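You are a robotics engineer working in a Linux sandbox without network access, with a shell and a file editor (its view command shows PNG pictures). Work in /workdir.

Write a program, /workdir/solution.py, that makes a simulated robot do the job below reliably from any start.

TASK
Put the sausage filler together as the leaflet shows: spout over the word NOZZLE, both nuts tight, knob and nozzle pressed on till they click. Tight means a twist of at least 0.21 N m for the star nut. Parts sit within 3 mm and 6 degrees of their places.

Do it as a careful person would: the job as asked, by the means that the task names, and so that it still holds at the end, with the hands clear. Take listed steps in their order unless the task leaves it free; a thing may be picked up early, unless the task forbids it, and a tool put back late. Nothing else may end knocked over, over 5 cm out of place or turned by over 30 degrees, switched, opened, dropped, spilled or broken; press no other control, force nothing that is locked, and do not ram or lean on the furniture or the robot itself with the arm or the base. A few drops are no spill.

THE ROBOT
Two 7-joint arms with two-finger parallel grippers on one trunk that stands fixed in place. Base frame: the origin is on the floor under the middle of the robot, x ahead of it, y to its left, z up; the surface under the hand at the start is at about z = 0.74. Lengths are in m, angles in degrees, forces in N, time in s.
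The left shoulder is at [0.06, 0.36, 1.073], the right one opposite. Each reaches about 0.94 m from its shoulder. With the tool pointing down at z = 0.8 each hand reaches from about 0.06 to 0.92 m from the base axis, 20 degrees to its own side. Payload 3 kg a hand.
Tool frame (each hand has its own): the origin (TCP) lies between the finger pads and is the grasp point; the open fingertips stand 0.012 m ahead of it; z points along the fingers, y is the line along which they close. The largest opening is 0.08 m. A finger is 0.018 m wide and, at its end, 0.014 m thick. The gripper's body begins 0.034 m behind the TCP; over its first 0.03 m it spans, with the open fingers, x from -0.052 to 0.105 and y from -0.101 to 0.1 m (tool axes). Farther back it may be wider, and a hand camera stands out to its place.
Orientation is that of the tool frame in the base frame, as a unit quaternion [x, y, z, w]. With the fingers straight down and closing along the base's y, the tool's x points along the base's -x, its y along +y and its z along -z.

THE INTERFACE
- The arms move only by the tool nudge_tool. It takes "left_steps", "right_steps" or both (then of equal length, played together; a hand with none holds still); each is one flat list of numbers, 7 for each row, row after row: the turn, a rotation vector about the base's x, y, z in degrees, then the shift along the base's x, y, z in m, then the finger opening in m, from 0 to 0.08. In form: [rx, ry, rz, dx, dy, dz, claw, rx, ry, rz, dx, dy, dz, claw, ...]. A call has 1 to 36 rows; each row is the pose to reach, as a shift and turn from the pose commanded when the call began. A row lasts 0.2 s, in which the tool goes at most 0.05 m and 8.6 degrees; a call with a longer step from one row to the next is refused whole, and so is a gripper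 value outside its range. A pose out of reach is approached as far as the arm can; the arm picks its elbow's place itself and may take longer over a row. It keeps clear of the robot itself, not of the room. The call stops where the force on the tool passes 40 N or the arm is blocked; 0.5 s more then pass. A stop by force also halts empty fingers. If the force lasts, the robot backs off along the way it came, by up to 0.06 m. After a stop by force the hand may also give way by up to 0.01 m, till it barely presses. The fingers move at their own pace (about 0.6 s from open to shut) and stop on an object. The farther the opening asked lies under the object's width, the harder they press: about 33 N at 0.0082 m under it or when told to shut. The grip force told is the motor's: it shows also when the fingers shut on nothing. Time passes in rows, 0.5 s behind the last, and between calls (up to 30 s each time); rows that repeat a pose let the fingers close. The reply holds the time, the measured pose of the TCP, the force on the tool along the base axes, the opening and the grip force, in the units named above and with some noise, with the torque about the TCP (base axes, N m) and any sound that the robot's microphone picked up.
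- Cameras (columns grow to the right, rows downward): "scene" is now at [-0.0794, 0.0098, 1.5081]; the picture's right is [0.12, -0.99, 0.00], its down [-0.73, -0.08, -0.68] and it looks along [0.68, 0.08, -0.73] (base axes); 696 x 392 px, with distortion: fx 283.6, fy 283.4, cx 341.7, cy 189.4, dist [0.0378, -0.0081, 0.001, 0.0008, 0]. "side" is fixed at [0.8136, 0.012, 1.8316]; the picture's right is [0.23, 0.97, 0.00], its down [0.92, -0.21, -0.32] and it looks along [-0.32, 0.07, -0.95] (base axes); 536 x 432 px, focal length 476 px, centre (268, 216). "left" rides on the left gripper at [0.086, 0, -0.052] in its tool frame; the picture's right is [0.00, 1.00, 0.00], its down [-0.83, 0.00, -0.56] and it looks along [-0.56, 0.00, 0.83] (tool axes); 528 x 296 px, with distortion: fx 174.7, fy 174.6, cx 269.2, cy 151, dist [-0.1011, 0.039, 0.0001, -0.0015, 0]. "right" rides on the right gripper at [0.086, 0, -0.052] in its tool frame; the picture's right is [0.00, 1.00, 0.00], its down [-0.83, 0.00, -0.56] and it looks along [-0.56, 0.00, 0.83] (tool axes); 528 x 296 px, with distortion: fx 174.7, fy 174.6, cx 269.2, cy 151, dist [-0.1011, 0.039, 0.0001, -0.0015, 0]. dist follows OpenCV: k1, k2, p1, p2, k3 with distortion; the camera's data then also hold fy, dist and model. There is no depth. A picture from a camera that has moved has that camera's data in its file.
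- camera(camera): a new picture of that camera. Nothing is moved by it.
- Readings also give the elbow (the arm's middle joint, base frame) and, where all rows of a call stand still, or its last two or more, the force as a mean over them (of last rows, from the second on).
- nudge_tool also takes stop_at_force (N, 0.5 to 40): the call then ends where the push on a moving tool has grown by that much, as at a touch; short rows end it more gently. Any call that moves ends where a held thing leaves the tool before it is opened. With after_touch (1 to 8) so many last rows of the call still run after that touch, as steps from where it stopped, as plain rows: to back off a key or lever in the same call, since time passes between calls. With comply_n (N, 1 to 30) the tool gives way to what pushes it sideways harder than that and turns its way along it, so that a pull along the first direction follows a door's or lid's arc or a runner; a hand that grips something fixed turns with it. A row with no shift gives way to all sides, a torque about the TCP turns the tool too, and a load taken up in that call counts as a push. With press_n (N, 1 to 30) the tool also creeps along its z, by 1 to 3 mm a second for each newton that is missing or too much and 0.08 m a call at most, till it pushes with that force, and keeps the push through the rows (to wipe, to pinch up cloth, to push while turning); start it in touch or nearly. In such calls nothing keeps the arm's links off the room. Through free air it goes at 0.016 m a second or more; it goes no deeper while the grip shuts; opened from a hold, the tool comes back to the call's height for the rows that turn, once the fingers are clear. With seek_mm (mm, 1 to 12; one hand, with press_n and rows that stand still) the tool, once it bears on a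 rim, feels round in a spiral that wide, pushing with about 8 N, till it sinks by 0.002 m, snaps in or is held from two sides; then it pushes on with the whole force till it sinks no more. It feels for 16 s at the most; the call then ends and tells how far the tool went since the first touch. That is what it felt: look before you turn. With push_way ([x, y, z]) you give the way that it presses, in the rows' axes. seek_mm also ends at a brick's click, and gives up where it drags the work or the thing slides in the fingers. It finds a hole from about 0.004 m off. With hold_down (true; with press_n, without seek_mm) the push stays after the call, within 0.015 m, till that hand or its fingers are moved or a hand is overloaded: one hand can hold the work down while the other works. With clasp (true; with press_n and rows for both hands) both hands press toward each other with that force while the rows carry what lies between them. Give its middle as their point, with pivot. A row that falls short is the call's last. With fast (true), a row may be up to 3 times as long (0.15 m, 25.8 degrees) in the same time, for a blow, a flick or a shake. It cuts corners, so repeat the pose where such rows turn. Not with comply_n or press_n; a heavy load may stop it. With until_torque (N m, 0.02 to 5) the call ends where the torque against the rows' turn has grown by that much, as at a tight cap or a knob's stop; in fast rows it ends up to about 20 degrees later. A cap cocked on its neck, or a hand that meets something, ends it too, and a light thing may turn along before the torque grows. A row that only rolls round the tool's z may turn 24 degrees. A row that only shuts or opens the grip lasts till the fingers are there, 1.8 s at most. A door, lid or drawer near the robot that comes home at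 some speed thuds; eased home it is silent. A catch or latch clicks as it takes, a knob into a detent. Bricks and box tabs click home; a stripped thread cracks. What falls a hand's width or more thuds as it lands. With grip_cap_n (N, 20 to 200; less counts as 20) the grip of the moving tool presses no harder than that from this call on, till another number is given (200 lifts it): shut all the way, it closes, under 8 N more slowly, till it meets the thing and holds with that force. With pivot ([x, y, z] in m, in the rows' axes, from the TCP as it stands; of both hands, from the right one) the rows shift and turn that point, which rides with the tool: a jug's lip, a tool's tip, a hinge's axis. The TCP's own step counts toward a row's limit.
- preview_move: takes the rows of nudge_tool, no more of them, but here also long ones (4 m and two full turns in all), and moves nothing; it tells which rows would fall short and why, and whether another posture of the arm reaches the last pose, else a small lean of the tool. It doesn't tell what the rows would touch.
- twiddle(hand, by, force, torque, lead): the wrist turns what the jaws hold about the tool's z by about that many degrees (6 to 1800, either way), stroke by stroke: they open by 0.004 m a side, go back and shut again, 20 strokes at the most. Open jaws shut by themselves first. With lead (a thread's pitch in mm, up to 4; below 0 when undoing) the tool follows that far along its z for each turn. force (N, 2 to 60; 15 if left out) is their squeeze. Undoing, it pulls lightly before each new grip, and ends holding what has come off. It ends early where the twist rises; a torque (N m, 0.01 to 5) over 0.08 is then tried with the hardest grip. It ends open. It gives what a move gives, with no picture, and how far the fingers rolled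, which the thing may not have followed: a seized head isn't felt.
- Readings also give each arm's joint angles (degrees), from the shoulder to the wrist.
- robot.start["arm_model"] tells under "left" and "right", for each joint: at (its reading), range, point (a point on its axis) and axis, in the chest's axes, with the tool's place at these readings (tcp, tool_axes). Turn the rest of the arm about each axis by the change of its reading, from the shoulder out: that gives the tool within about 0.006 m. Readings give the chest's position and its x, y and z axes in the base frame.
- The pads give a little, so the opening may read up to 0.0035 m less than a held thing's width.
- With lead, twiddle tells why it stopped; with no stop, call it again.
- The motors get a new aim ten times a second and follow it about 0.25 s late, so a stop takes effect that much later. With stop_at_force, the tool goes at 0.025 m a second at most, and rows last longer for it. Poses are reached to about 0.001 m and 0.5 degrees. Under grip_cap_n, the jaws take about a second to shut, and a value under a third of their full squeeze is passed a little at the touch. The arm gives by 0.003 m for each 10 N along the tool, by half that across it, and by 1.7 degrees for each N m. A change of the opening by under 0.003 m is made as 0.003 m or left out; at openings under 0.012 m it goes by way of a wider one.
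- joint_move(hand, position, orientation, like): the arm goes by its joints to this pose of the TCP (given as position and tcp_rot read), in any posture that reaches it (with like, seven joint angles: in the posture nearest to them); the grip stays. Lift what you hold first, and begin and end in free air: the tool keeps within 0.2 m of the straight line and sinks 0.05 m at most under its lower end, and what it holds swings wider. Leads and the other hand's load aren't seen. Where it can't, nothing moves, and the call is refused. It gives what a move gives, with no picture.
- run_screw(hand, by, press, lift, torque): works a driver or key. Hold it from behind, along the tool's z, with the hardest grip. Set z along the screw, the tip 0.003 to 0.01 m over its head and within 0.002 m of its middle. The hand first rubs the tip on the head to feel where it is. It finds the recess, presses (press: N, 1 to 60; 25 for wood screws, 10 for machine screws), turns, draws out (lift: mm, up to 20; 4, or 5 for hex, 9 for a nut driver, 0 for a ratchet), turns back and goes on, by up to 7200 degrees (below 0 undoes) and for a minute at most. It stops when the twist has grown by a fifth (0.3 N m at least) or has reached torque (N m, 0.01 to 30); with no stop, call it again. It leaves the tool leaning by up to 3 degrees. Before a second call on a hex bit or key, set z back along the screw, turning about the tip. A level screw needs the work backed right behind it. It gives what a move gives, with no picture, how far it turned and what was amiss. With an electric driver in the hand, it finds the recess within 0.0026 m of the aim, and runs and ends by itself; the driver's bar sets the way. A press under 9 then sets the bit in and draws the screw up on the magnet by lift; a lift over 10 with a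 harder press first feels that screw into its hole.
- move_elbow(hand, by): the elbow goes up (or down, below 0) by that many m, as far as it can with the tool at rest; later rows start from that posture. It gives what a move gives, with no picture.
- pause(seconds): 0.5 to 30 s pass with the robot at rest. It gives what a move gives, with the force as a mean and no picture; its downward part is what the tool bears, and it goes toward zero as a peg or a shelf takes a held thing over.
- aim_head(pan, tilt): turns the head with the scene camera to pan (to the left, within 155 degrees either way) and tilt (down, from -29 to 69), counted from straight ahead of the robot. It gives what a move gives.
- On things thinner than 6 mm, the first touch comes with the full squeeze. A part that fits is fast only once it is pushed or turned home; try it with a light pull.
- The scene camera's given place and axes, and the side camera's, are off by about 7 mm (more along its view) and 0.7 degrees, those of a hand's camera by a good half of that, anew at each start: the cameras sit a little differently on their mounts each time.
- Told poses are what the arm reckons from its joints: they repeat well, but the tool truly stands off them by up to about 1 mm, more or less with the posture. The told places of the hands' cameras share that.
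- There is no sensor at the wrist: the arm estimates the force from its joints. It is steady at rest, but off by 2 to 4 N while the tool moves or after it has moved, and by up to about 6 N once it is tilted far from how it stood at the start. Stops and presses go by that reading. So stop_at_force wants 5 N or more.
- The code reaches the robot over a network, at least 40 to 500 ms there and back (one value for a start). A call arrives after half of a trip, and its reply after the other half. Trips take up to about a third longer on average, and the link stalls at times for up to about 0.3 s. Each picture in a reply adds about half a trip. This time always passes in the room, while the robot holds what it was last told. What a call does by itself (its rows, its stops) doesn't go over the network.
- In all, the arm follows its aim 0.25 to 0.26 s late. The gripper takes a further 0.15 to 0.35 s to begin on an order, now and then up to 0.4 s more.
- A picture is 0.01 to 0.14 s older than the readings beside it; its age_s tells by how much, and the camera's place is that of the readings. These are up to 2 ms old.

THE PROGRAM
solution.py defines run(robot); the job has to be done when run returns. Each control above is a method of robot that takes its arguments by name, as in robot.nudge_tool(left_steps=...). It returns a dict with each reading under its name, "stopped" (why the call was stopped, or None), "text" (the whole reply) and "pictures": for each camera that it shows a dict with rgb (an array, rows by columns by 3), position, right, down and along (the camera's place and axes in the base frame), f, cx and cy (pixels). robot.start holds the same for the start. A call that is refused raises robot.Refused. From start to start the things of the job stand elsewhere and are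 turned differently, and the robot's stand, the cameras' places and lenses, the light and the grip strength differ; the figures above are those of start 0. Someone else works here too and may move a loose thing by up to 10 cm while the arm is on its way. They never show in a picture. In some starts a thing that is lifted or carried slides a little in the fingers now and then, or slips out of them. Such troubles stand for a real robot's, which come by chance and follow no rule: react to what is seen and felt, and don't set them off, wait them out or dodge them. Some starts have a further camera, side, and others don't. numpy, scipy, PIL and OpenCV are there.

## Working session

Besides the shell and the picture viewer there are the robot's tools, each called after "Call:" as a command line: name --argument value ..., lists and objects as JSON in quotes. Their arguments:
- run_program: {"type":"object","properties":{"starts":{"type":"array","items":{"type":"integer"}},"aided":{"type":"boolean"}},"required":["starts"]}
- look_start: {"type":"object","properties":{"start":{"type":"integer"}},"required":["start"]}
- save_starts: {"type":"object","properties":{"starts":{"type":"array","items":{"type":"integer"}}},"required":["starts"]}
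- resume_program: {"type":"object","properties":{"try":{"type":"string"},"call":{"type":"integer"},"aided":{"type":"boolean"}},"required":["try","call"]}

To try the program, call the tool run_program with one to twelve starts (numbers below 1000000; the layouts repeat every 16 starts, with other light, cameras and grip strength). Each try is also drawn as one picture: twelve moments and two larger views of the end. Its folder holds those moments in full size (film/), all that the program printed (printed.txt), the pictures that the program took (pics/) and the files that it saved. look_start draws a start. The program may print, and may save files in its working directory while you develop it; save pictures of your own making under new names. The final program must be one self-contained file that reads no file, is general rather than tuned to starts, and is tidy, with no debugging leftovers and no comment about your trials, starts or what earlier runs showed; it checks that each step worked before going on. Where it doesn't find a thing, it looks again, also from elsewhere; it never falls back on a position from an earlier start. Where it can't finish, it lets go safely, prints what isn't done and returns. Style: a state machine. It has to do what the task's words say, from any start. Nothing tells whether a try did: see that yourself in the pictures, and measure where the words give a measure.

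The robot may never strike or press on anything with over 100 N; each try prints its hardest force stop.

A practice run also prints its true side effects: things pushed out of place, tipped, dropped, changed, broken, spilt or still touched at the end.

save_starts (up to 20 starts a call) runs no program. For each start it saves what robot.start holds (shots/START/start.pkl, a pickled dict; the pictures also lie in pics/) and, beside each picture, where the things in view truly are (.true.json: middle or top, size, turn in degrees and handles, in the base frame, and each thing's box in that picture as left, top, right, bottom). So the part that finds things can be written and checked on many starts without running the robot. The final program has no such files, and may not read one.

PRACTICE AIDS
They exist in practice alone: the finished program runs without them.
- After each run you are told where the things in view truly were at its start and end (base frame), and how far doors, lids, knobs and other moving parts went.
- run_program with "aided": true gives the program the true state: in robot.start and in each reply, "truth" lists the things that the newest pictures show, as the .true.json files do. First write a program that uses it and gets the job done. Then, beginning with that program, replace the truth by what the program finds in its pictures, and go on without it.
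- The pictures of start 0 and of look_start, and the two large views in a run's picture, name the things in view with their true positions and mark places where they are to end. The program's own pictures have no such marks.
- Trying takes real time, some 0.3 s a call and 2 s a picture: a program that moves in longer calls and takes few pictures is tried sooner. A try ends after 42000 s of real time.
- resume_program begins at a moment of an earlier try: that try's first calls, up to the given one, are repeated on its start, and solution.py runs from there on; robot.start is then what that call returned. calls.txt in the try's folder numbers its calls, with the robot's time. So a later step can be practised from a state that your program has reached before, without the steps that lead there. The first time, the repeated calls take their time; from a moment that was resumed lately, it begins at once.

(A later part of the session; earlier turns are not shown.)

```bash
cd /workdir; cat src/00_head.py src/10_shapes.py src/15_parts.py
```

```text
"""Assembles the sausage filler with two arms, guided by the hand cameras and by touch.

Lengths are in metres and angles in degrees; a pose is a 4 x 4 matrix in the base frame.
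Every part has its own frame: the origin in the middle of its foot, z along its axis.
"""
import copy
import itertools
import math
from collections import Counter, namedtuple
from enum import Enum, auto

import cv2
import numpy as np
from scipy.spatial import cKDTree
from scipy.spatial.transform import Rotation

MM = 0.001
EX, EY, EZ = np.eye(3)


# ---------------------------------------------------------------- geometry

def unit(v):
    v = np.asarray(v, float)
    return v / np.maximum(np.linalg.norm(v, axis=-1, keepdims=True), 1e-12)


def turn(axis, degrees):
    return Rotation.from_rotvec(unit(axis) * math.radians(degrees)).as_matrix()


def rotvec(matrix):
    return Rotation.from_matrix(matrix).as_rotvec()


def pose(position=(0, 0, 0), rotation=None):
    out = np.eye(4)
    out[:3, 3] = position
    if rotation is not None:
        out[:3, :3] = rotation
    return out


def inverse(t):
    return pose(-t[:3, :3].T @ t[:3, 3], t[:3, :3].T)


def apply(t, points):
    return np.asarray(points, float) @ t[:3, :3].T + t[:3, 3]


def shifted(t, shift):
    return pose(t[:3, 3] + shift, t[:3, :3])


def raised(t, by):
    return shifted(t, EZ * by)


def turned(t, rotation, about):
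    return pose(about + rotation @ (t[:3, 3] - about), rotation @ t[:3, :3])


def spun(t, degrees):
    """The pose turned about its own z."""
    return t @ pose(rotation=turn(EZ, degrees))


def angle(a, b):
    return math.degrees(math.acos(np.clip(unit(a) @ unit(b), -1, 1)))


def swing(a, b):
    """The shortest rotation that takes direction a to direction b."""
    axis = np.cross(a, b)
    if np.linalg.norm(axis) < 1e-9:
        axis = np.cross(a, EX if abs(unit(a)[0]) < 0.9 else EY)
    return turn(axis, angle(a, b))


def frame_of(y, z):
    return np.array([np.cross(y, z), y, z]).T


def heading(v):
    return math.degrees(math.atan2(v[1], v[0]))


def level(degrees):
    return np.array([math.cos(math.radians(degrees)), math.sin(math.radians(degrees)), 0.0])


def wrap(degrees, period=360.0):
    return (degrees + period / 2) % period - period / 2


def flat(v):
    return math.hypot(v[0], v[1])


# ---------------------------------------------------------------- shapes

class Lathe:
    """A solid swept round z from a closed profile of (radius, height) in mm, counter-clockwise.

    `outline` gives a section other than a circle, as (x, y) points for radius 1.
    A lathe that is not `solid` only lends its edges, as the rim of a hole does.
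    """
    CELL = 0.25 * MM

    def __init__(self, profile, outline=None, frame=None, solid=True, paint=None):
        self.profile = np.array(profile, float) * MM
        self.frame = np.eye(4) if frame is None else frame
        self.back = inverse(self.frame)
        self.solid, self.paint, self.round = solid, paint, outline is None
        if outline is None:
            a = np.linspace(-np.pi, np.pi, 48, endpoint=False)
            outline = np.c_[np.cos(a), np.sin(a)]
        self.outline = np.asarray(outline, float)
        self.low, self.high = self.profile[:, 1].min(), self.profile[:, 1].max()
        self.reach = self.profile[:, 0].max() * np.linalg.norm(self.outline, axis=1).max()
        dense = np.concatenate([np.linspace(a, b, 40) for a, b in
                                zip(self.outline, np.roll(self.outline, -1, 0))])
        self.scale = np.interp(np.linspace(-np.pi, np.pi, 721), np.arctan2(dense[:, 1], dense[:, 0]),
                               np.linalg.norm(dense, axis=1), period=2 * np.pi)
        cells = np.round((self.profile - [0, self.low]) / self.CELL).astype(np.int32)
        self.mask = np.zeros((cells[:, 1].max() + 1, cells[:, 0].max() + 2), np.uint8)
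        cv2.fillPoly(self.mask, [cells], 1)

    def inside(self, points):
        p = apply(self.back, points)
        r = np.hypot(p[..., 0], p[..., 1])
        if not self.round:
            r = r / self.scale[((np.arctan2(p[..., 1], p[..., 0]) + np.pi) * 360 / np.pi).astype(int)]
        col = np.minimum((r / self.CELL + 0.5).astype(int), self.mask.shape[1] - 1)
        row = np.clip(((p[..., 2] - self.low) / self.CELL + 0.5).astype(int), 0, self.mask.shape[0] - 1)
        return (self.mask[row, col] > 0) & (p[..., 2] > self.low) & (p[..., 2] < self.high)

    def blocks(self, points, eye):
        """Which points this solid hides from the eye."""
        ray = unit(eye - points)
        p, d = apply(self.back, points), ray @ self.back[:3, :3].T
        a = np.maximum(d[:, 0] ** 2 + d[:, 1] ** 2, 1e-9)
        b = (p[:, 0] * d[:, 0] + p[:, 1] * d[:, 1]) / a
        half = np.sqrt(np.maximum(b * b - (p[:, 0] ** 2 + p[:, 1] ** 2 - self.reach ** 2) / a, 0))
        dz = np.where(np.abs(d[:, 2]) < 1e-6, 1e-6, d[:, 2])
        z0, z1 = (self.low - p[:, 2]) / dz, (self.high - p[:, 2]) / dz
        start = np.maximum(np.maximum(-b - half, np.minimum(z0, z1)), 0.0)
        end = np.minimum(-b + half, np.maximum(z0, z1))
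        met = np.flatnonzero(end > start + 1e-4)
        hidden = np.zeros(len(points), bool)
        if len(met):
            t = start[met, None] + (end - start)[met, None] * np.linspace(0.02, 0.98, 20)
            hidden[met] = self.inside(points[met, None] + t[..., None] * ray[met, None]).any(1)
        return hidden

    def samples(self, step):
        """Points along the mesh's edges (place, tangent, two face normals, crease) and on its faces."""
        v = np.dstack([self.profile[:, :1] * self.outline[:, 0], self.profile[:, :1] * self.outline[:, 1],
                       np.repeat(self.profile[:, 1:], len(self.outline), 1)])
        v = apply(self.frame, v)
        up, on = np.roll(v, -1, 0), np.roll(v, -1, 1)
        across = np.cross(np.roll(up, -1, 1) - v, up - on)
        area = np.linalg.norm(across, axis=2) / 2
        normal = unit(across)
        edges = []
        for end, other in ((on, np.roll(normal, 1, 0)), (up, np.roll(normal, 1, 1))):
            a, b, n, m = (x.reshape(-1, 3) for x in (v, end, normal, other))
            length, cos = np.linalg.norm(b - a, axis=1), np.sum(n * m, 1)
            length[(np.linalg.norm(n, axis=1) < 0.5) | (np.linalg.norm(m, axis=1) < 0.5) | (cos > 0.99999)] = 0
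            if end is up:
                length = length.reshape(area.shape).T.ravel()
                a, b, n, m = (x.reshape(*area.shape, 3).transpose(1, 0, 2).reshape(-1, 3) for x in (a, b, n, m))
                cos = np.sum(n * m, 1)
            total = np.cumsum(length)
            at = np.arange(step / 2, total[-1], step)
            i = np.searchsorted(total, at)
            share = ((total[i] - at) / length[i])[:, None]
            edges.append(np.c_[b[i] + (a[i] - b[i]) * share, unit(b[i] - a[i]), n[i], m[i], cos[i] < 0.8])
        total = np.cumsum(area.ravel())
        i = np.searchsorted(total, np.arange(0, total[-1], (2 * step) ** 2) + 1e-12)
        share = (np.arange(len(i)) * 0.618 % 1)[:, None]
        a, b = ((v + on) / 2).reshape(-1, 3), ((up + np.roll(up, -1, 1)) / 2).reshape(-1, 3)
        return np.vstack(edges), np.c_[a[i] + (b[i] - a[i]) * share, normal.reshape(-1, 3)[i]]


class Shape:
    """A rigid part made of lathes, with the edges and faces that a camera can see of it."""

    def __init__(self, lathes, step=1.5 * MM):
        self.lathes = lathes
        sampled = [lathe.samples(step) for lathe in lathes]
        edges = np.vstack([e for e, _ in sampled])
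        self.points, self.tangent, self.face_a, self.face_b = (edges[:, k:k + 3] for k in (0, 3, 6, 9))
        self.crease = edges[:, 12] > 0
        self.hole = np.concatenate([np.full(len(e), not lathe.solid) for lathe, (e, _) in zip(lathes, sampled)])
        self.skin = np.vstack([f for lathe, (_, f) in zip(lathes, sampled) if lathe.solid])
        self.painted = np.vstack([f for lathe, (_, f) in zip(lathes, sampled) if lathe.paint] or [self.skin])
        low, high = self.points.min(0), self.points.max(0)
        self.middle, self.radius = (low + high) / 2, np.linalg.norm(high - low) / 2
        self.cloud = self.points[np.unique(np.round(self.points / (4 * MM)), axis=0, return_index=True)[1]]
        self.low, self.high = low, high

    def blocks(self, points, eye):
        hidden = np.zeros(len(points), bool)
        for lathe in self.lathes:
            if lathe.solid:
                hidden |= lathe.blocks(points, eye)
        return hidden

    def contour(self, eye, most):
        """Points and tangents of the edges seen from the eye, and which of them are silhouette."""
        ray = eye - self.points
        a, b = np.sum(ray * self.face_a, 1) > 0, np.sum(ray * self.face_b, 1) > 0
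        i = np.flatnonzero((a != b) | (self.crease & a))
        i = i[::max(1, round(len(i) / most))]
        lifted = self.points[i] + 0.5 * MM * (unit(self.face_a[i] + self.face_b[i]) + unit(ray[i]))
        i = i[~self.blocks(lifted, eye)]
        return self.points[i], self.tangent[i], (a != b)[i] & ~self.hole[i]


def ring(inner, outer, low, high):
    return [(inner, low), (outer, low), (outer, high), (inner, high)]


def rounded(half_x, half_y, corner):
    """A rectangle with rounded corners, for a lathe of radius half_x."""
    out = []
    for k, (sx, sy) in enumerate(((1, 1), (-1, 1), (-1, -1), (1, -1))):
        a = np.radians(90 * k + np.linspace(0, 90, 7))
        out.append(np.c_[sx * (half_x - corner) + corner * np.cos(a), sy * (half_y - corner) + corner * np.sin(a)])
    return np.vstack(out) / half_x


def at_mm(x, y, z=0.0, rotation=None):
    return pose(np.array([x, y, z]) * MM, rotation)


def lobes(count, depth):
    a = np.linspace(-np.pi, np.pi, 60, endpoint=False)
    r = 1 - depth * (1 - np.cos(count * a)) / 2
    return np.c_[r * np.cos(a), r * np.sin(a)]


ROD_Y = 55.0
PLATE_TOP = 14 * MM
SPOUT = Lathe([(6, 27), (10, 27), (10, 38), (8.5, 38), (8.5, 55.5), (6, 55.5)], frame=at_mm(0, 0, 18.5, turn(EY, -90)))
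SHAPES = {
    "stand": Shape([Lathe(ring(0, 54.6, 3, 14), rounded(55, 90, 14), paint=True),
                    Lathe(ring(29.8, 35.2, 14, 19))]
                   + [Lathe(ring(0, 3.9, 20, 188), frame=at_mm(0, y)) for y in (-ROD_Y, ROD_Y)], 3 * MM),
    "head": Shape([Lathe([(0, 0), (28.3, 0), (28.3, 29), (34.4, 32.6), (34.4, 47), (32.4, 47), (30.7, 44), (30.7, 33),
                          (23, 33), (23, 30), (7, 14), (0, 14)], paint=True), SPOUT], 2 * MM),
    "spout": Shape([SPOUT]),
    "ring": Shape([Lathe(ring(23, 30, 0, 5))], 2 * MM),
    "barrel": Shape([Lathe(ring(27, 30, 0, 105))], 3 * MM),
    "plunger": Shape([Lathe(ring(0, 26, 0, 14), paint=True), Lathe(ring(0, 5, 14, 167))], 2 * MM),
    "bar": Shape([Lathe(ring(0, 18, 0, 12), rounded(18, 70, 7))]
                 + [Lathe(ring(0, r, 11.9, 12), frame=at_mm(0, y), solid=False)
                    for y, r in ((-ROD_Y, 5), (0, 10.5), (ROD_Y, 5))], 2 * MM),
    "bush": Shape([Lathe([(5.4, 0), (9.7, 0), (9.9, 10), (14, 10), (14, 20), (5.4, 20)])], 1.2 * MM),
    "nut": Shape([Lathe([(0, 8), (14.5, 8), (16.7, 10), (16.7, 20.3), (15, 22), (0, 22)], lobes(5, 0.18), paint=True),
                  Lathe(ring(4, 8, 0, 8))], 1.2 * MM),
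    "knob": Shape([Lathe([(5, 0), (12, 0), (12, 7), (20.3, 14.5), (22, 18.5), (22, 22.5), (20.5, 25.8), (17, 28), (11, 29.5), (0, 30), (0, 15),
                          (5, 15)])]),
    "nozzle": Shape([Lathe([(9, 0), (13, 0), (13, 24), (8, 48), (6.5, 85), (5, 85), (6, 48), (9, 20)])]),
    "holder": Shape([Lathe(ring(13, 20, 0, 10))]),
    "ring rests": Shape([Lathe(ring(0, 35, 0, 8), rounded(35, 3, 0.5), at_mm(0, y)) for y in (-12, 12)], 2 * MM),
    "bar rests": Shape([Lathe(ring(0, 32, 0, 14), rounded(32, 3, 0.5), at_mm(0, y)) for y in (-42, 42)], 2 * MM),
    "board": Shape([Lathe(ring(0, 160, -12, 0), rounded(160, 430, 14))], 8 * MM),
    "leaflet": Shape([Lathe(ring(0, 100, -210, 210), [(0.965, -0.88), (0, 1.77), (-0.965, -0.88)],
                            at_mm(0, 0, 88, turn(EX, 90)))], 8 * MM),
}

# How each loose part looks: its tone (see tones_of), the tone's spread, and the tilts at which it can rest.
Looks = namedtuple("Looks", "tone spread rests")
LOOKS = {
    "stand": Looks((-0.2, 0.85, -0.03), (0.4, 0.3, 0.15), (0,)),
    "bar": Looks((-0.28, 0.74, 0.0), (0.35, 0.2, 0.12), (0,)),
    "ring": Looks((-0.08, 0.57, -0.57), (0.3, 0.14, 0.17), (0,)),
    "head": Looks((0.0, 0.05, -0.06), (0.4, 0.08, 0.1), (0, 85, 180)),
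    "barrel": Looks((-0.6, 0.06, -0.07), (0.4, 0.14, 0.17), (0, 90)),
    "plunger": Looks((0.3, 0.06, -0.11), (0.25, 0.08, 0.11), (0, 98)),
    "nozzle": Looks((0.45, 0.05, -0.09), (0.22, 0.08, 0.09), (95, 105, 0)),
    "holder": Looks((-0.15, 0.02, 0.0), (0.35, 0.07, 0.07), (0,)),
    "knob": Looks((0.0, 0.28, -0.39), (0.3, 0.1, 0.14), (0, 60, 130, 180)),
    "bush": Looks((-0.23, 0.25, -0.82), (0.5, 0.13, 0.33), (0, 65, 90, 180)),
    "nut": Looks((-0.6, 0.08, -0.04), (0.35, 0.15, 0.16), (0, 60, 90, 180)),
}
PERIOD = {"head": 360.0, "bar": 180.0, "nut": 72.0}
```

```bash
cd /workdir; cat src/20_view.py src/25_calib.py
```

```text
# ---------------------------------------------------------------- pictures

def sample(image, uv):
    shape = uv.shape[:-1]
    if uv.size == 0:
        return np.zeros(shape + image.shape[2:], np.float32)
    uv = uv.reshape(-1, 2).astype(np.float32)
    pad = -len(uv) % 256
    grid = np.vstack([uv, np.zeros((pad, 2), np.float32)]).reshape(-1, 256, 2)
    out = cv2.remap(image, grid, None, cv2.INTER_LINEAR, borderMode=cv2.BORDER_CONSTANT)
    return out.reshape(len(uv) + pad, -1)[:len(uv)].reshape(shape + image.shape[2:])


def tones_of(rgb):
    """Colours as log brightness, log red to green and log blue to green."""
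    r, g, b = np.moveaxis(np.float32(rgb) + 8, -1, 0)
    return np.log(np.stack([(r + g + b) / 3, r / g, b / g], -1))


class View:
    """One picture with its camera, and the hand that carried it, if any."""

    def __init__(self, picture, mount=None, opening=None, grey=(0.0, 0.0, 0.0)):
        self.rgb = np.ascontiguousarray(picture["rgb"][..., :3])
        self.size = np.array(self.rgb.shape[1::-1])
        self.told_focal = np.array([picture["f"], picture.get("fy", picture["f"])], float)
        self.centre = np.array([picture["cx"], picture["cy"]], float) - 0.5
        self.dist = np.array(picture.get("dist", np.zeros(5)), float)
        u, _, vt = np.linalg.svd(np.array([picture["right"], picture["down"], picture["along"]], float).T)
        self.told = pose(picture["position"], u @ vt)
        self.opening, self.grey = opening, np.array(grey, np.float32)
        self.tool = None if opening is None else self.told @ inverse(CAMERA)
        self._tensor = self._clear = None
        self.remount(np.zeros(7) if mount is None else mount)

    def remount(self, mount):
        """Corrects the told camera by a shift and a turn in its own axes and a share of its focal length."""
        self.pose = self.told @ pose(mount[:3], Rotation.from_rotvec(mount[3:6]).as_matrix())
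        self.focal = self.told_focal * (1 + mount[6])
        self.eye = self.pose[:3, 3]

    def project(self, points):
        p = (points - self.eye) @ self.pose[:3, :3]
        ahead = p[..., 2] > 0.01
        x, y = (np.clip(p[..., k] / np.where(ahead, p[..., 2], 1.0), -3, 3) for k in (0, 1))
        k1, k2, p1, p2, k3 = self.dist
        rr = x * x + y * y
        radial = 1 + rr * (k1 + rr * (k2 + rr * k3))
        uv = np.stack([x * radial + 2 * p1 * x * y + p2 * (rr + 2 * x * x),
                       y * radial + p1 * (rr + 2 * y * y) + 2 * p2 * x * y], -1) * self.focal + self.centre
        uv[~ahead | (rr > 4.5)] = -999.0
        return uv

    def shows(self, uv, margin=3):
        return np.all((uv > margin) & (uv < self.size - 1 - margin), -1)

    def rays(self, uv):
        """Directions through these pixels, in the camera's own axes, with z = 1."""
        lens = np.array([[self.focal[0], 0, self.centre[0]], [0, self.focal[1], self.centre[1]], [0, 0, 1]])
        xy = cv2.undistortPointsIter(np.asarray(uv, float).reshape(-1, 1, 2), lens, self.dist, None, None,
                                     (cv2.TERM_CRITERIA_COUNT, 30, 0)).reshape(-1, 2)
        return np.c_[xy, np.ones(len(xy))]

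    @property
    def tensor(self):
        """The colour gradient's outer product relative to the local brightness, at twice the resolution."""
        if self._tensor is None:
            big = cv2.resize(self.rgb.astype(np.float32), None, fx=2, fy=2, interpolation=cv2.INTER_CUBIC)
            r, g, b = cv2.split(big)
            grey = cv2.GaussianBlur((r + g + b) / 3, (0, 0), 1.1)
            gain = 1 / (cv2.GaussianBlur(grey, (0, 0), 5) + 30)
            out = np.zeros(big.shape, np.float32)
            for channel in (grey, cv2.GaussianBlur(r - b, (0, 0), 1.6) * 0.8,
                            cv2.GaussianBlur(g - (r + b) / 2, (0, 0), 1.6) * 0.8):
                gx, gy = (cv2.Sobel(channel, cv2.CV_32F, dx, 1 - dx) * gain / 4 for dx in (1, 0))
                out += cv2.merge([gx * gx, gx * gy, gy * gy])
            self._tensor = out
        return self._tensor

    @property
    def clear(self):
        """The picture's pixels that the fingers leave free."""
        if self._clear is None:
            uv = np.dstack(np.meshgrid(*(np.arange(1.5, n, 4) for n in self.size)))
            hidden = self.behind_fingers(apply(self.pose, self.rays(uv))).reshape(uv.shape[:2])
            free = cv2.erode(np.float32(~hidden), np.ones((3, 3)))
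            self._clear = cv2.resize(free, tuple(int(n) for n in self.size))
        return self._clear

    def tones(self, points):
        """The tones at these points, less that of the board's grey."""
        return tones_of(sample(self.rgb, self.project(points))) - self.grey

    def edge(self, uv, normal):
        """How strong an edge runs through each pixel across the given normal."""
        j = sample(self.tensor, uv * 2 + 0.5)
        nx, ny = normal[..., 0], normal[..., 1]
        across = j[..., 0] * nx * nx + 2 * j[..., 1] * nx * ny + j[..., 2] * ny * ny
        return np.sqrt(np.maximum(3 * across - 2 * (j[..., 0] + j[..., 2]), 0))

    def behind_fingers(self, points):
        hidden = np.zeros(len(points), bool)
        if self.tool is None:
            return hidden
        back = inverse(self.tool)
        p, eye = apply(back, points), apply(back, self.eye)
        for side in (1, -1):
            for (y0, z0), (y1, z1), thick, half in FINGER_LINKS:
                along = unit([0, side * (y1 - y0), z1 - z0])
                axes = np.array([EX, np.cross(along, EX), along])
                middle = np.array([0, side * (self.opening / 2 + (y0 + y1) / 2), (z0 + z1) / 2])
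                extent = np.array([half, thick / 2, math.hypot(y1 - y0, z1 - z0) / 2])
                a, d = (p - middle) @ axes.T, (eye - p) @ axes.T + 1e-9
                t0, t1 = (-extent - a) / d, (extent - a) / d
                hidden |= np.maximum(np.minimum(t0, t1).max(1), 0) < np.minimum(np.maximum(t0, t1).min(1), 1)
        return hidden

    def sees(self, points, others=()):
        """Which points lie in the picture, hidden neither by the fingers nor by the other (shape, pose)s."""
        seen = self.shows(self.project(points)) & ~self.behind_fingers(points)
        for shape, place in others:
            i = np.flatnonzero(seen)
            ray, to = unit(self.eye - points[i]), apply(place, shape.middle) - points[i]
            i = i[np.linalg.norm(np.cross(ray, to), axis=1) < shape.radius]
            if len(i):
                back = inverse(place)
                eye, p = apply(back, self.eye), apply(back, points[i])
                seen[i] = ~shape.blocks(p + unit(eye - p) * MM, eye)
        return seen

    def normals(self, points, tangents):
        uv = self.project(points)
        along = self.project(points + tangents * 1e-4) - uv
        return uv, unit(along[:, ::-1] * [1, -1])

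    def match(self, uv, normal, reach):
        """Offsets along the normals to the best edges nearby, and how far each may be trusted."""
        step = 0.5 if reach > 2 else 0.25
        offsets = np.arange(-reach - step, reach + 1.5 * step, step)
        strength = self.edge(uv[:, None] + offsets[:, None] * normal[:, None], normal[:, None])
        left, mid, right = strength[:, :-2], strength[:, 1:-1], strength[:, 2:]
        merit = mid / (mid + EDGE) * ((mid >= left) & (mid > right))
        merit = merit ** 2 * np.exp(-0.5 * (offsets[1:-1] / (0.6 * reach)) ** 2)
        rows, k = np.arange(len(uv)), merit.argmax(1)
        left, mid, right = left[rows, k], mid[rows, k], right[rows, k]
        fine = np.clip((right - left) / np.maximum(2 * (2 * mid - left - right), 1e-9), -0.5, 0.5)
        return offsets[k + 1] + fine * step, (mid / (mid + EDGE)) ** 2 * (merit[rows, k] > 0)


EDGE = 0.05
CAMERA = pose([0.0863, 0.0, -0.052], np.array([EY, unit([-0.827, 0, -0.5622]), unit([-0.5622, 0, 0.827])]).T)
FINGER_LINKS = [((0.0070, -0.0072), (0.0070, 0.0130), 0.0156, 0.0098),
                ((0.0120, -0.0040), (0.0240, -0.0280), 0.0080, 0.0110),
                ((0.0130, -0.0240), (0.0130, -0.0420), 0.0280, 0.0110)]


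def outline_in(view, shape, place, others, most):
    """The part's edges that this view shows: points, pixels, normals and which are silhouette."""
    points, tangents, rim = shape.contour(apply(inverse(place), view.eye), most)
    points, tangents = apply(place, points), tangents @ place[:3, :3].T
    keep = view.sees(points, others) & (np.abs(np.sum(unit(view.eye - points) * tangents, 1)) < 0.97)
    return (points[keep], *view.normals(points[keep], tangents[keep]), rim[keep])


def leeway(shift, degrees, axes=None):
    """The information matrix of a pose known to these spreads along and about the axes."""
    spread = np.r_[np.broadcast_to(shift, 3), np.radians(np.broadcast_to(degrees, 3))]
    frame = np.kron(np.eye(2), np.eye(3) if axes is None else axes)
    return frame @ np.diag(spread ** -2.0) @ frame.T


def fit(shape, guess, views, prior, others=(), reaches=(5, 4, 3, 2, 1.5, 1.2), most=240, pivot=None):
    """Moves the part from the guess till its edges lie on those in the views."""
    pivot = shape.middle if pivot is None else pivot
    place = guess
    for reach in reaches:
        centre = apply(place, pivot)
        away = np.r_[centre - apply(guess, pivot), rotvec(place[:3, :3] @ guess[:3, :3].T)]
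        rows, misses, trusts = [], [], []
        for view in views:
            points, uv, normal, _ = outline_in(view, shape, place, others, most)
            if len(points) < 6:
                continue
            miss, trust = view.match(uv, normal, reach)
            slope = np.stack([np.sum((view.project(points + 1e-4 * e) - uv) * normal, 1) for e in np.eye(3)], 1) * 1e4
            rows.append(np.c_[slope, np.cross(points - centre, slope)])
            misses.append(miss)
            trusts.append(trust)
        if not rows:
            break
        rows, misses, trusts = np.vstack(rows), np.concatenate(misses), np.concatenate(trusts)
        step = np.zeros(6)
        for _ in range(4):
            weight = trusts / (1 + ((misses - rows @ step) / (0.35 * reach)) ** 2) / max(reach / 1.5, 1) ** 2
            step = np.linalg.solve(rows.T * weight @ rows + prior, rows.T * weight @ misses - prior @ away)
        place = shifted(turned(place, Rotation.from_rotvec(step[3:]).as_matrix(), centre), step[:3])
    return place


def agreement(shape, place, views, others=(), most=240):
    """From 0 to 1: how much of the part's visible edge lies on edges in the views."""
    total = count = 0.0
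    for view in views:
        points, uv, normal, rim = outline_in(view, shape, place, others, most)
        if len(points):
            miss, trust = view.match(uv, normal, 1.5)
            weight = np.where(rim, 1.0, 0.5)
            total += np.sum(weight * np.sqrt(trust) * np.exp(-0.5 * (miss / 0.8) ** 2))
            count += weight.sum()
    return total / (count + 5)


# ---------------------------------------------------------------- calibration

FINGER_EDGES = [((8.7, 8.3, -4.45), (8.7, 3.1, -4.45), 6), ((8.7, 9.38, -2.2), (8.7, 9.28, 8.3), 14),
                ((8.7, 13.5, 10.6), (8.7, 3.1, 10.6), 9), ((8.7, 14.31, 8.6), (8.7, 14.4, -0.8), 14),
                ((8.9, 16.1, -5.7), (9.9, 24.0, -19.1), 16), ((-8.7, 3.7, -4.45), (-8.7, 7.3, -4.45), 4)]
MOUNT_SPREAD = np.array([3 * MM, 3 * MM, 6 * MM, 0.005, 0.005, 0.005, 0.006])


def finger_edges(view):
    """The fingers' sharp edges, as points and tangents in the base frame."""
    points, tangents = [], []
    for a, b, count in FINGER_EDGES:
        for mirror in ([1, 1, 1], [1, -1, 1]):
            points.append((np.linspace(a, b, count) * MM + EY * view.opening / 2) * mirror)
            tangents.append(np.tile(unit(np.subtract(b, a)) * mirror, (count, 1)))
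    return apply(view.tool, np.vstack(points)), np.vstack(tangents) @ view.tool[:3, :3].T


def lattice(*spans):
    """All combinations from (reach, step) spans about zero."""
    axes = [np.arange(-round(reach / step), round(reach / step) + 1) * step for reach, step in spans]
    return np.stack(np.meshgrid(*axes, indexing="ij"), -1).reshape(-1, len(axes))


def edge_votes(view, points, normal, shifts):
    """For each shift of the points, the edge strength that they collect."""
    strength = view.edge(view.project(points + shifts[:, None]), normal)
    return (strength / (strength + EDGE)).sum(1)


def rough_mount(views):
    """The camera's shift on its mount, from where the fingers show."""
    shifts = lattice((9 * MM, 0.9 * MM), (9 * MM, 0.9 * MM), (17 * MM, 1.7 * MM))
    votes = np.zeros(len(shifts))
    for view in views:
        points, tangents = (x[::2] for x in finger_edges(view))
        votes += edge_votes(view, points, view.normals(points, tangents)[1], -shifts @ view.pose[:3, :3].T)
    return np.r_[shifts[votes.argmax()], np.zeros(4)]


def calibrate(groups, mounts, stand):
    """Fits the hand cameras' mounts and the stand's place together, to the fingers' and the stand's edges."""
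    mounts = np.array(mounts)
    count = mounts.size + 4
    for reach in (4, 3, 2, 2, 1.5, 1.5, 1.2):
        spread = np.r_[np.tile(MOUNT_SPREAD, len(groups)), 0.05, 0.05, 0.05, 0.5]
        normal_matrix = np.diag(spread ** -2.0)
        pull = -np.r_[mounts.ravel(), np.zeros(4)] / spread ** 2
        for k, views in enumerate(groups):
            for view in views:
                view.remount(mounts[k])
                fingers, tangents = finger_edges(view)
                uv, normal = view.normals(fingers, tangents)
                points, stand_uv, stand_normal, _ = outline_in(view, SHAPES["stand"], stand, (), 300)
                points, uv, normal = np.vstack([fingers, points]), np.vstack([uv, stand_uv]), np.vstack([normal, stand_normal])
                on_stand = np.arange(len(points)) >= len(fingers)
                miss, trust = view.match(uv, normal, reach)
                weight = trust * view.shows(uv) * np.where(on_stand, 0.3, 1.0) / (1 + (miss / (0.35 * reach)) ** 2)
                rows = np.zeros((len(points), count))
                for i, move in enumerate((EX, EY, EZ, np.cross(EZ, points - stand[:3, 3]))):
                    rows[:, i - 4] = np.sum((view.project(points + 1e-5 * move) - uv) * normal, 1) * 1e5 * on_stand
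                for i, change in enumerate(np.eye(7) * 1e-5):
                    view.remount(mounts[k] + change)
                    rows[:, 7 * k + i] = np.sum((view.project(points) - uv) * normal, 1) * 1e5
                normal_matrix += rows.T * weight @ rows
                pull += rows.T * weight @ miss
        step = np.linalg.solve(normal_matrix, pull)
        mounts = mounts + step[:-4].reshape(mounts.shape)
        stand = pose(stand[:3, 3] + step[-4:-1], turn(EZ, math.degrees(step[-1])) @ stand[:3, :3])
    for mount, views in zip(mounts, groups):
        for view in views:
            view.remount(mount)
    return mounts, stand


def rough_rectangle(layers, views, height, half, cell):
    """Where the rectangle of these half sizes lies that the layers (one for each view) mark, and how well (0 to 1)."""
    x, y = np.meshgrid(np.arange(0.1, 1.1, cell), np.arange(-0.8, 0.8, cell), indexing="ij")
    points = np.dstack([x, y, np.full_like(x, height)])
    marked = np.sort([sample(np.float32(layer), view.project(points)) for layer, view in zip(layers, views)], 0)[-2:].mean(0)
    around = lattice(*[(math.hypot(*half) + 0.03, cell)] * 2, (0, 1))
    best = (-1.0, None)
    for yaw in np.arange(-90, 90, 0.45 / max(half)):
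        beyond = np.max(np.abs(around @ turn(EZ, yaw))[:, :2] - half, 1).reshape(math.isqrt(len(around)), -1)
        inner, outer = beyond < 0, (beyond >= 0) & (beyond < 0.02)
        score = cv2.filter2D(marked, -1, np.float32(inner / inner.sum() - outer / outer.sum()))
        cell_at = np.unravel_index(score.argmax(), score.shape)
        if score[cell_at] > best[0]:
            best = (float(score[cell_at]), pose(points[cell_at], turn(EZ, yaw)))
    return best


def rough_stand(views, floor):
    """Where the stand's red plate lies on a floor of about this height, and how well it shows."""
    layers = [np.clip((r / (g + 8) - 1.35) / 0.3, 0, 1) * (b > 0.72 * g) * (r > 1.05 * b)
              for r, g, b in (cv2.split(np.float32(view.rgb)) for view in views)]
    score, plate = rough_rectangle(layers, views, floor + PLATE_TOP, SHAPES["stand"].high[:2], 3 * MM)
    return score, shifted(plate, -EZ * PLATE_TOP)


def find_board(views, stand):
    """The board is what has the grey of the stand's surroundings."""
    layers = [np.linalg.norm((tones_of(view.rgb) - view.grey) / (0.55, 0.14, 0.14), axis=2) < 1 for view in views]
    shape, height = SHAPES["board"], stand[2, 3]
    board = rough_rectangle(layers, views, height, shape.high[:2], 8 * MM)[1]
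    board = search(shape, [spun(board, yaw) for yaw in (-1, 0, 1)], views, lattice((0.03, 0.003), (0.03, 0.003), (0, 1)))[0]
    return fit(shape, board, views, leeway([0.01, 0.01, 1e-5], [0.01, 0.01, 2]))


def find_leaflet(views, board):
    """The leaflet stands on the table somewhere behind the board."""
    shape = SHAPES["leaflet"]
    behind = board @ pose([SHAPES["board"].high[0] + shape.high[0] + 0.07, 0, SHAPES["board"].low[2]])
    guesses = [spun(behind, yaw) for yaw in range(-20, 21, 2)]
    leaflet = search(shape, guesses, views[::2], lattice((0.08, 0.004), (0.132, 0.006), (0, 1)), most=60)[0]
    return fit(shape, leaflet, views, leeway([0.01, 0.01, 0.001], [0.1, 0.1, 2]))


def facing_the_word(views, stand):
    """The stand's pose with its -x toward the white word NOZZLE on the plate."""
    def whiteness(place):
        points = apply(place, lattice((4 * MM, MM), (20 * MM, MM), (0, 1)) + [-45 * MM, 0, PLATE_TOP])
        return -np.mean(np.vstack([view.tones(points[view.sees(points)]) for view in views])[:, 1])

    return max((stand, spun(stand, 180)), key=whiteness)


def search(shape, guesses, views, shifts, others=(), most=90):
    """Each guess at its best shift, ranked by the edge strength under its outline."""
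    ranked = []
    for place in guesses:
        votes, count = np.zeros(len(shifts)), 5
        for view in views:
            points, _, normal, _ = outline_in(view, shape, place, others, most)
            if len(points):
                votes += edge_votes(view, points, normal, shifts)
                count += len(points)
        ranked.append((votes.max() / count, shifted(place, shifts[votes.argmax()])))
    return [place for _, place in sorted(ranked, key=lambda found: -found[0])]
```

```bash
cd /workdir; cat src/30_scene.py src/35_find.py
```

```text
# ---------------------------------------------------------------- room to move

def box(x0, x1, y0, y1, z0, z1):
    """A box from its bounds in mm, as the pose of its middle and its half extents."""
    return at_mm((x0 + x1) / 2, (y0 + y1) / 2, (z0 + z1) / 2), np.abs([x1 - x0, y1 - y0, z1 - z0]) * MM / 2


def drum(radius, z0, z1, frame=np.eye(4)):
    """A cylinder along the frame's z, in mm. It serves wherever a box does."""
    return frame @ at_mm(0, 0, (z0 + z1) / 2), np.array([radius, abs(z1 - z0) / 2]) * MM


def placed(t, boxes):
    return [(t @ middle, half) for middle, half in boxes]


def gap(points, boxes):
    """The least distance from the points to the boxes, below zero inside them; 0.05 at the most."""
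    least = 0.05
    for middle, half in boxes:
        out = np.abs((points - middle[:3, 3]) @ middle[:3, :3])
        out = (out if len(half) == 3 else np.c_[np.hypot(out[:, 0], out[:, 1]), out[:, 2]]) - half
        far = out.max(1)
        near = far < least
        if near.any():
            least = min(least, np.min(np.linalg.norm(np.maximum(out[near], 0), axis=1) + np.minimum(far[near], 0)))
    return least


def wires(boxes):
    """Points along the boxes' edges."""
    return np.vstack([apply(middle, BOX_EDGES * half if len(half) == 3 else DRUM_EDGES * half[[0, 0, 1]])
                      for middle, half in boxes])


BOX_EDGES = np.unique([np.roll([s, a, b], k) for k in range(3) for a in (-1, 1) for b in (-1, 1)
                       for s in np.linspace(-1, 1, 7)], axis=0)
DRUM_EDGES = np.array([level(a) + EZ * z for a in range(0, 360, 20) for z in (-1, 0, 1)])
FINGERTIP = 12 * MM
FINGER_BOXES = [(-9, 9, 0, 15, -5, 12), (-10, 10, 0, 22, -14, -5), (-11, 11, 0, 27, -42, -14)]
HAND_BOXES = [box(-17, 17, -102, 102, -46, -34.5), box(-26, 26, -102, 102, -92, -44), box(-32, 32, -102, 102, -105, -88),
              box(-52, 0, -16, 16, -92, -45), box(74, 107, -14, 14, -92, -49), box(0, 100, -14, 14, -110, -72),
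              box(-45, 45, -90, 90, -150, -100)]
WRIST_BOXES = [drum(46, -295, -100), box(0, 88, -45, 45, -262, -158)]
FOREARM_BOXES = [drum(53, -50, 95, at_mm(0, 0, 0, turn(EX, -90))), drum(42, 95, 130, at_mm(0, 0, 0, turn(EX, -90))),
                 box(-42, 42, 40, 122, 0, 180), drum(58, 180, 330)]
LEAFLET_FACE = (at_mm(-96.5, 0, 0, turn(EY, 20)) @ at_mm(15, 0, 141), np.array([15, 210, 141]) * MM)


class Thing:
    """A part or a fixture, where it was last seen."""

    def __init__(self, kind, place):
        self.kind, self.shape, self.pose = kind, SHAPES[kind], place
        self.sure = True

    @property
    def middle(self):
        return apply(self.pose, self.shape.middle)

    @property
    def tilt(self):
        return angle(self.pose[:3, 2], EZ)


class Scene:
    """What is known of the work place."""

    def __init__(self, board, leaflet, stand):
        self.board, self.stand = board, Thing("stand", stand)
        self.fixtures, self.loose, self.fitted = [Thing("leaflet", leaflet)], [], [self.stand]
        self.floors = placed(board, [box(-160, 160, -430, 430, -50, 0), box(-900, 900, -900, 900, -200, -12)])
        self.walls = placed(leaflet, [LEAFLET_FACE])
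        self.board_top = board[2, 3]
        self.table_top = self.board_top + SHAPES["board"].low[2]

    def within_board(self, points):
        """How far the points lie within the board's edge, seen from above."""
        return np.min(SHAPES["board"].high[:2] - np.abs(apply(inverse(self.board), points)[..., :2]), -1)

    def others(self, *without):
        return [(thing.shape, thing.pose) for thing in self.fixtures + self.fitted + self.loose
                if thing.pose is not None and thing not in without]

    def cloud(self, *without):
        return np.vstack([apply(place, shape.cloud) for shape, place in self.others(*without)])

    def base(self, step):
        return next(thing for thing in self.fitted if thing.kind == step.base)

    def seat(self, step):
        return self.base(step).pose @ step.seat

    def move_stand(self, place):
        change = place @ inverse(self.stand.pose)
        for thing in self.fitted:
            thing.pose = change @ thing.pose

    def after(self, steps, parts):
        """The scene as it will be once these parts are fitted."""
        later = copy.copy(self)
        later.loose, later.fitted = [thing for thing in self.loose if thing not in parts], list(self.fitted)
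        for step in steps:
            later.fitted.append(Thing(step.kind, later.seat(step)))
        return later


# ---------------------------------------------------------------- finding things

SURE = 0.32


def likeness(kind, tones):
    looks = LOOKS[kind]
    return 1 / (1 + np.sum(((tones - looks.tone) / looks.spread) ** 2, -1) / 3) ** 2


def colour_match(kind, place, views, others):
    """From 0 to 1: how well the part's visible faces have its colour; None where none is visible."""
    shape, matches = SHAPES[kind], []
    points, normals = apply(place, shape.painted[:, :3]), shape.painted[:, 3:] @ place[:3, :3].T
    for view in views:
        facing = points[np.sum(normals * unit(view.eye - points), 1) > 0.3]
        facing = facing[::len(facing) // 80 + 1]
        facing = facing[view.sees(facing, [*others, (shape, place)])]
        if len(facing) > 5:
            matches.append(likeness(kind, view.tones(facing)).mean())
    return float(np.mean(matches)) if matches else None


def merit(kind, place, views, others):
    """How well the part at this place explains the views, by its edges and its colour."""
    return agreement(SHAPES[kind], place, views, others) * math.sqrt(colour_match(kind, place, views, others) or 0.0)


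def nearest(views, point, count):
    showing = [view for view in views if view.sees(point[None])[0] and view.shows(view.project(point[None]), 12)[0]]
    return sorted(showing, key=lambda view: np.linalg.norm(view.eye - point))[:count]


def resting(kind, tilt, yaw, where=(0.0, 0.0, 0.0)):
    """The part at this tilt toward this heading, with its middle over the point and its lowest spot level with it."""
    shape = SHAPES[kind]
    rotation = turn(EZ, yaw) @ turn(EY, tilt) @ turn(EZ, 180 if tilt else 0)
    foot = np.r_[(rotation @ shape.middle)[:2], (shape.points @ rotation[2]).min()]
    return pose(np.asarray(where) - foot, rotation)


class Mosaic:
    """Views laid together on level planes: what lies at a plane's height shows sharp in it."""
    CELL, LAYER = 2.5 * MM, 6 * MM

    def __init__(self, views, low, high):
        self.views, self.low, self.planes = views, np.array(low[:2]), {}
        self.grid = np.dstack(np.meshgrid(*(np.arange(low[k], high[k], self.CELL) for k in (0, 1)), indexing="ij"))

    def plane(self, height):
        """The median tones at this height, and the mean edges as (cos, sin) of twice their normal's heading."""
        key = round(height / self.LAYER)
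        if key not in self.planes:
            stack = np.full((len(self.views), *self.grid.shape[:2], 3), np.nan, np.float32)
            edges, count = np.zeros(self.grid.shape, np.float32), np.zeros(self.grid.shape[:2], np.float32)
            for layer, view in zip(stack, self.views):
                window = tuple(slice(*np.maximum((view.eye[k] + np.array([-0.42, 0.42]) - self.low[k]) / self.CELL, 0)
                                     .astype(int)) for k in (0, 1))
                if self.grid[window].size == 0:
                    continue
                points = np.insert(self.grid[window], 2, key * self.LAYER, 2)
                seen = (sample(view.clear, view.project(points)) > 0.99) & (unit(view.eye - points)[..., 2] > 0.6)
                seen = cv2.erode(np.uint8(seen), np.ones((3, 3))) > 0
                tones = view.tones(points)
                gx, gy = (cv2.Sobel(tones, cv2.CV_32F, dx, 1 - dx) * np.float32([1, 2, 2]) / 8 for dx in (0, 1))
                field = np.dstack([np.sum(gx * gx - gy * gy, 2), np.sum(2 * gx * gy, 2)])
                strength = np.linalg.norm(field, axis=2, keepdims=True) ** 0.5 + 1e-6
                edges[window] += field / strength / (strength + EDGE) * seen[..., None]
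                count[window] += seen
                layer[window][seen] = tones[seen]
            stack.sort(0)
            middle = [np.take_along_axis(stack, (k // 2)[None, ..., None].astype(int), 0)[0] for k in (count - 1, count)]
            edges = cv2.GaussianBlur(edges / (count[..., None] + 0.5), (0, 0), 0.8)
            self.planes[key] = np.nan_to_num(np.mean(middle, 0), nan=9.0), edges
        return self.planes[key]

    def cells(self, points):
        """The points as OpenCV's (column, row)."""
        return np.round((points[:, :2] - self.low) / self.CELL).astype(np.int32)[:, ::-1]

    def covered(self, others):
        taken = np.zeros(self.grid.shape[:2], np.uint8)
        for shape, place in others:
            cv2.fillConvexPoly(taken, cv2.convexHull(self.cells(apply(place, shape.cloud))), 1)
        return taken > 0

    def response(self, kind, place):
        """For each cell, how well the part's outline and colour from above match with its origin moved there."""
        shape = SHAPES[kind]
        points, tangents, _ = shape.contour(apply(inverse(place), apply(place, shape.middle) + EZ), 160)
        points, tangents = apply(place, points), tangents @ place[:3, :3].T
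        height = np.percentile(points[:, 2], 60)
        keep = (np.abs(points[:, 2] - height) < 12 * MM) & (np.abs(tangents[:, 2]) < 0.8)
        half = int(np.abs(apply(place, shape.cloud)[:, :2]).max() / self.CELL) + 2
        outline, face = np.zeros((2 * half + 1, 2 * half + 1, 2), np.float32), np.zeros((2 * half + 1,) * 2, np.float32)
        twice = 2 * np.arctan2(tangents[keep, 1], tangents[keep, 0])
        np.add.at(outline, tuple(np.round(points[keep, :2] / self.CELL).astype(int).T + half),
                  -np.c_[np.cos(twice), np.sin(twice)] / keep.sum())
        skin = np.round(apply(place, shape.painted[:, :3])[:, 1::-1] / self.CELL).astype(np.int32) + half
        cv2.fillConvexPoly(face, cv2.convexHull(skin), 1)
        tones, edges = self.plane(height)
        along = sum(cv2.filter2D(edges[..., k], -1, outline[..., k], borderType=cv2.BORDER_CONSTANT) for k in (0, 1))
        return along * np.sqrt(np.maximum(cv2.filter2D(np.float32(likeness(kind, tones)), -1, face / face.sum()), 0))


def candidates(kind, mosaic, scene, others, tilt, count):
    """The likeliest places of a part that rests at this tilt."""
    on_board = scene.within_board(np.insert(mosaic.grid, 2, 0, 2))
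    floors = [(scene.board_top, on_board > -12 * MM), (scene.table_top, on_board < 8 * MM)]
    if f"{kind} rests" in SHAPES:
        floors.append((scene.board_top + SHAPES[f"{kind} rests"].high[2], on_board > 0))
    period = PERIOD.get(kind, 1.0) % 360 + 1e-3 if tilt in (0, 180) else 360.0
    step = float(np.clip(0.45 / SHAPES[kind].radius, 7.5, 30))
    free = ~mosaic.covered(others)
    best, which, places = np.zeros(free.shape, np.float32), np.zeros(free.shape, int), []
    for height, possible in floors:
        for yaw in np.linspace(0, period, max(round(period / step), 1), endpoint=False):
            places.append(resting(kind, tilt, yaw, (0, 0, height)))
            score = mosaic.response(kind, places[-1]) * (possible & free)
            which[score > best] = len(places) - 1
            best = np.maximum(best, score)
    peaks = np.argwhere((best >= cv2.dilate(best, np.ones((9, 9)))) & (best > 0.03))
    peaks = sorted(map(tuple, peaks), key=lambda cell: -best[cell])[:count]
    return [shifted(places[which[cell]], np.r_[mosaic.grid[cell], 0]) for cell in peaks]


def settle(kind, guess, views, others):
    """The part's place near the guess and its merit. It is taken as upright unless a tilt fits clearly better."""
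    shape = SHAPES[kind]
    views = nearest(views, apply(guess, shape.middle), 5)
    if kind == "head":
        guess = fit(shape, guess, views, leeway(4 * MM, 4), others, (4, 3, 2), 120)
        guess = max((spun(guess, yaw) for yaw in range(0, 360, 6)),
                    key=lambda place: agreement(SHAPES["spout"], place, views, [*others, (shape, place)], 80))
    loose = fit(shape, guess, views, leeway(4 * MM, 12), others, most=120)
    score = merit(kind, loose, views, others)
    if angle(loose[:3, 2], EZ) < 12:
        upright = turned(loose, swing(loose[:3, 2], EZ), apply(loose, shape.middle))
        upright = fit(shape, upright, views, leeway(3 * MM, [0.05, 0.05, 8]), others, (2, 1.5, 1.2), 120)
        upright_score = merit(kind, upright, views, others)
        if upright_score > 0.93 * score:
            return upright, upright_score
    return loose, score


def toppled(kind, near, views, scene, others):
    """The likeliest places of a small part that lies toppled at about this point."""
    within = scene.within_board(near)
    floors = [scene.board_top] * bool(within > -12 * MM) + [scene.table_top] * bool(within < 12 * MM)
    guesses = [resting(kind, tilt, yaw, (*near[:2], floor)) for floor in floors for tilt in LOOKS[kind].rests[1:]
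               for yaw in range(0, 72 if tilt == 180 else 360, 20)]
    return search(SHAPES[kind], guesses, nearest(views, near, 4), lattice((10 * MM, 2 * MM), (10 * MM, 2 * MM), (0, 1)),
                  others, 60)[:5]


def find(kind, mosaic, scene, others):
    """The best place of one such part in the mosaic and its merit."""
    first, *rests = LOOKS[kind].rests

    def settled(guesses):
        return sorted((settle(kind, guess, mosaic.views, others) for guess in guesses), key=lambda found: -found[1])

    found = settled(candidates(kind, mosaic, scene, others, first, 4))
    if rests and not (found and found[0][1] > SURE):
        if SHAPES[kind].radius < 0.04:
            for place, _ in found[:3]:
                found += settled(toppled(kind, apply(place, SHAPES[kind].middle), mosaic.views, scene, others))
        else:
            for tilt in rests:
                found += settled(candidates(kind, mosaic, scene, others, tilt, 3))
    return max(found, key=lambda found: found[1], default=(None, 0.0))
```

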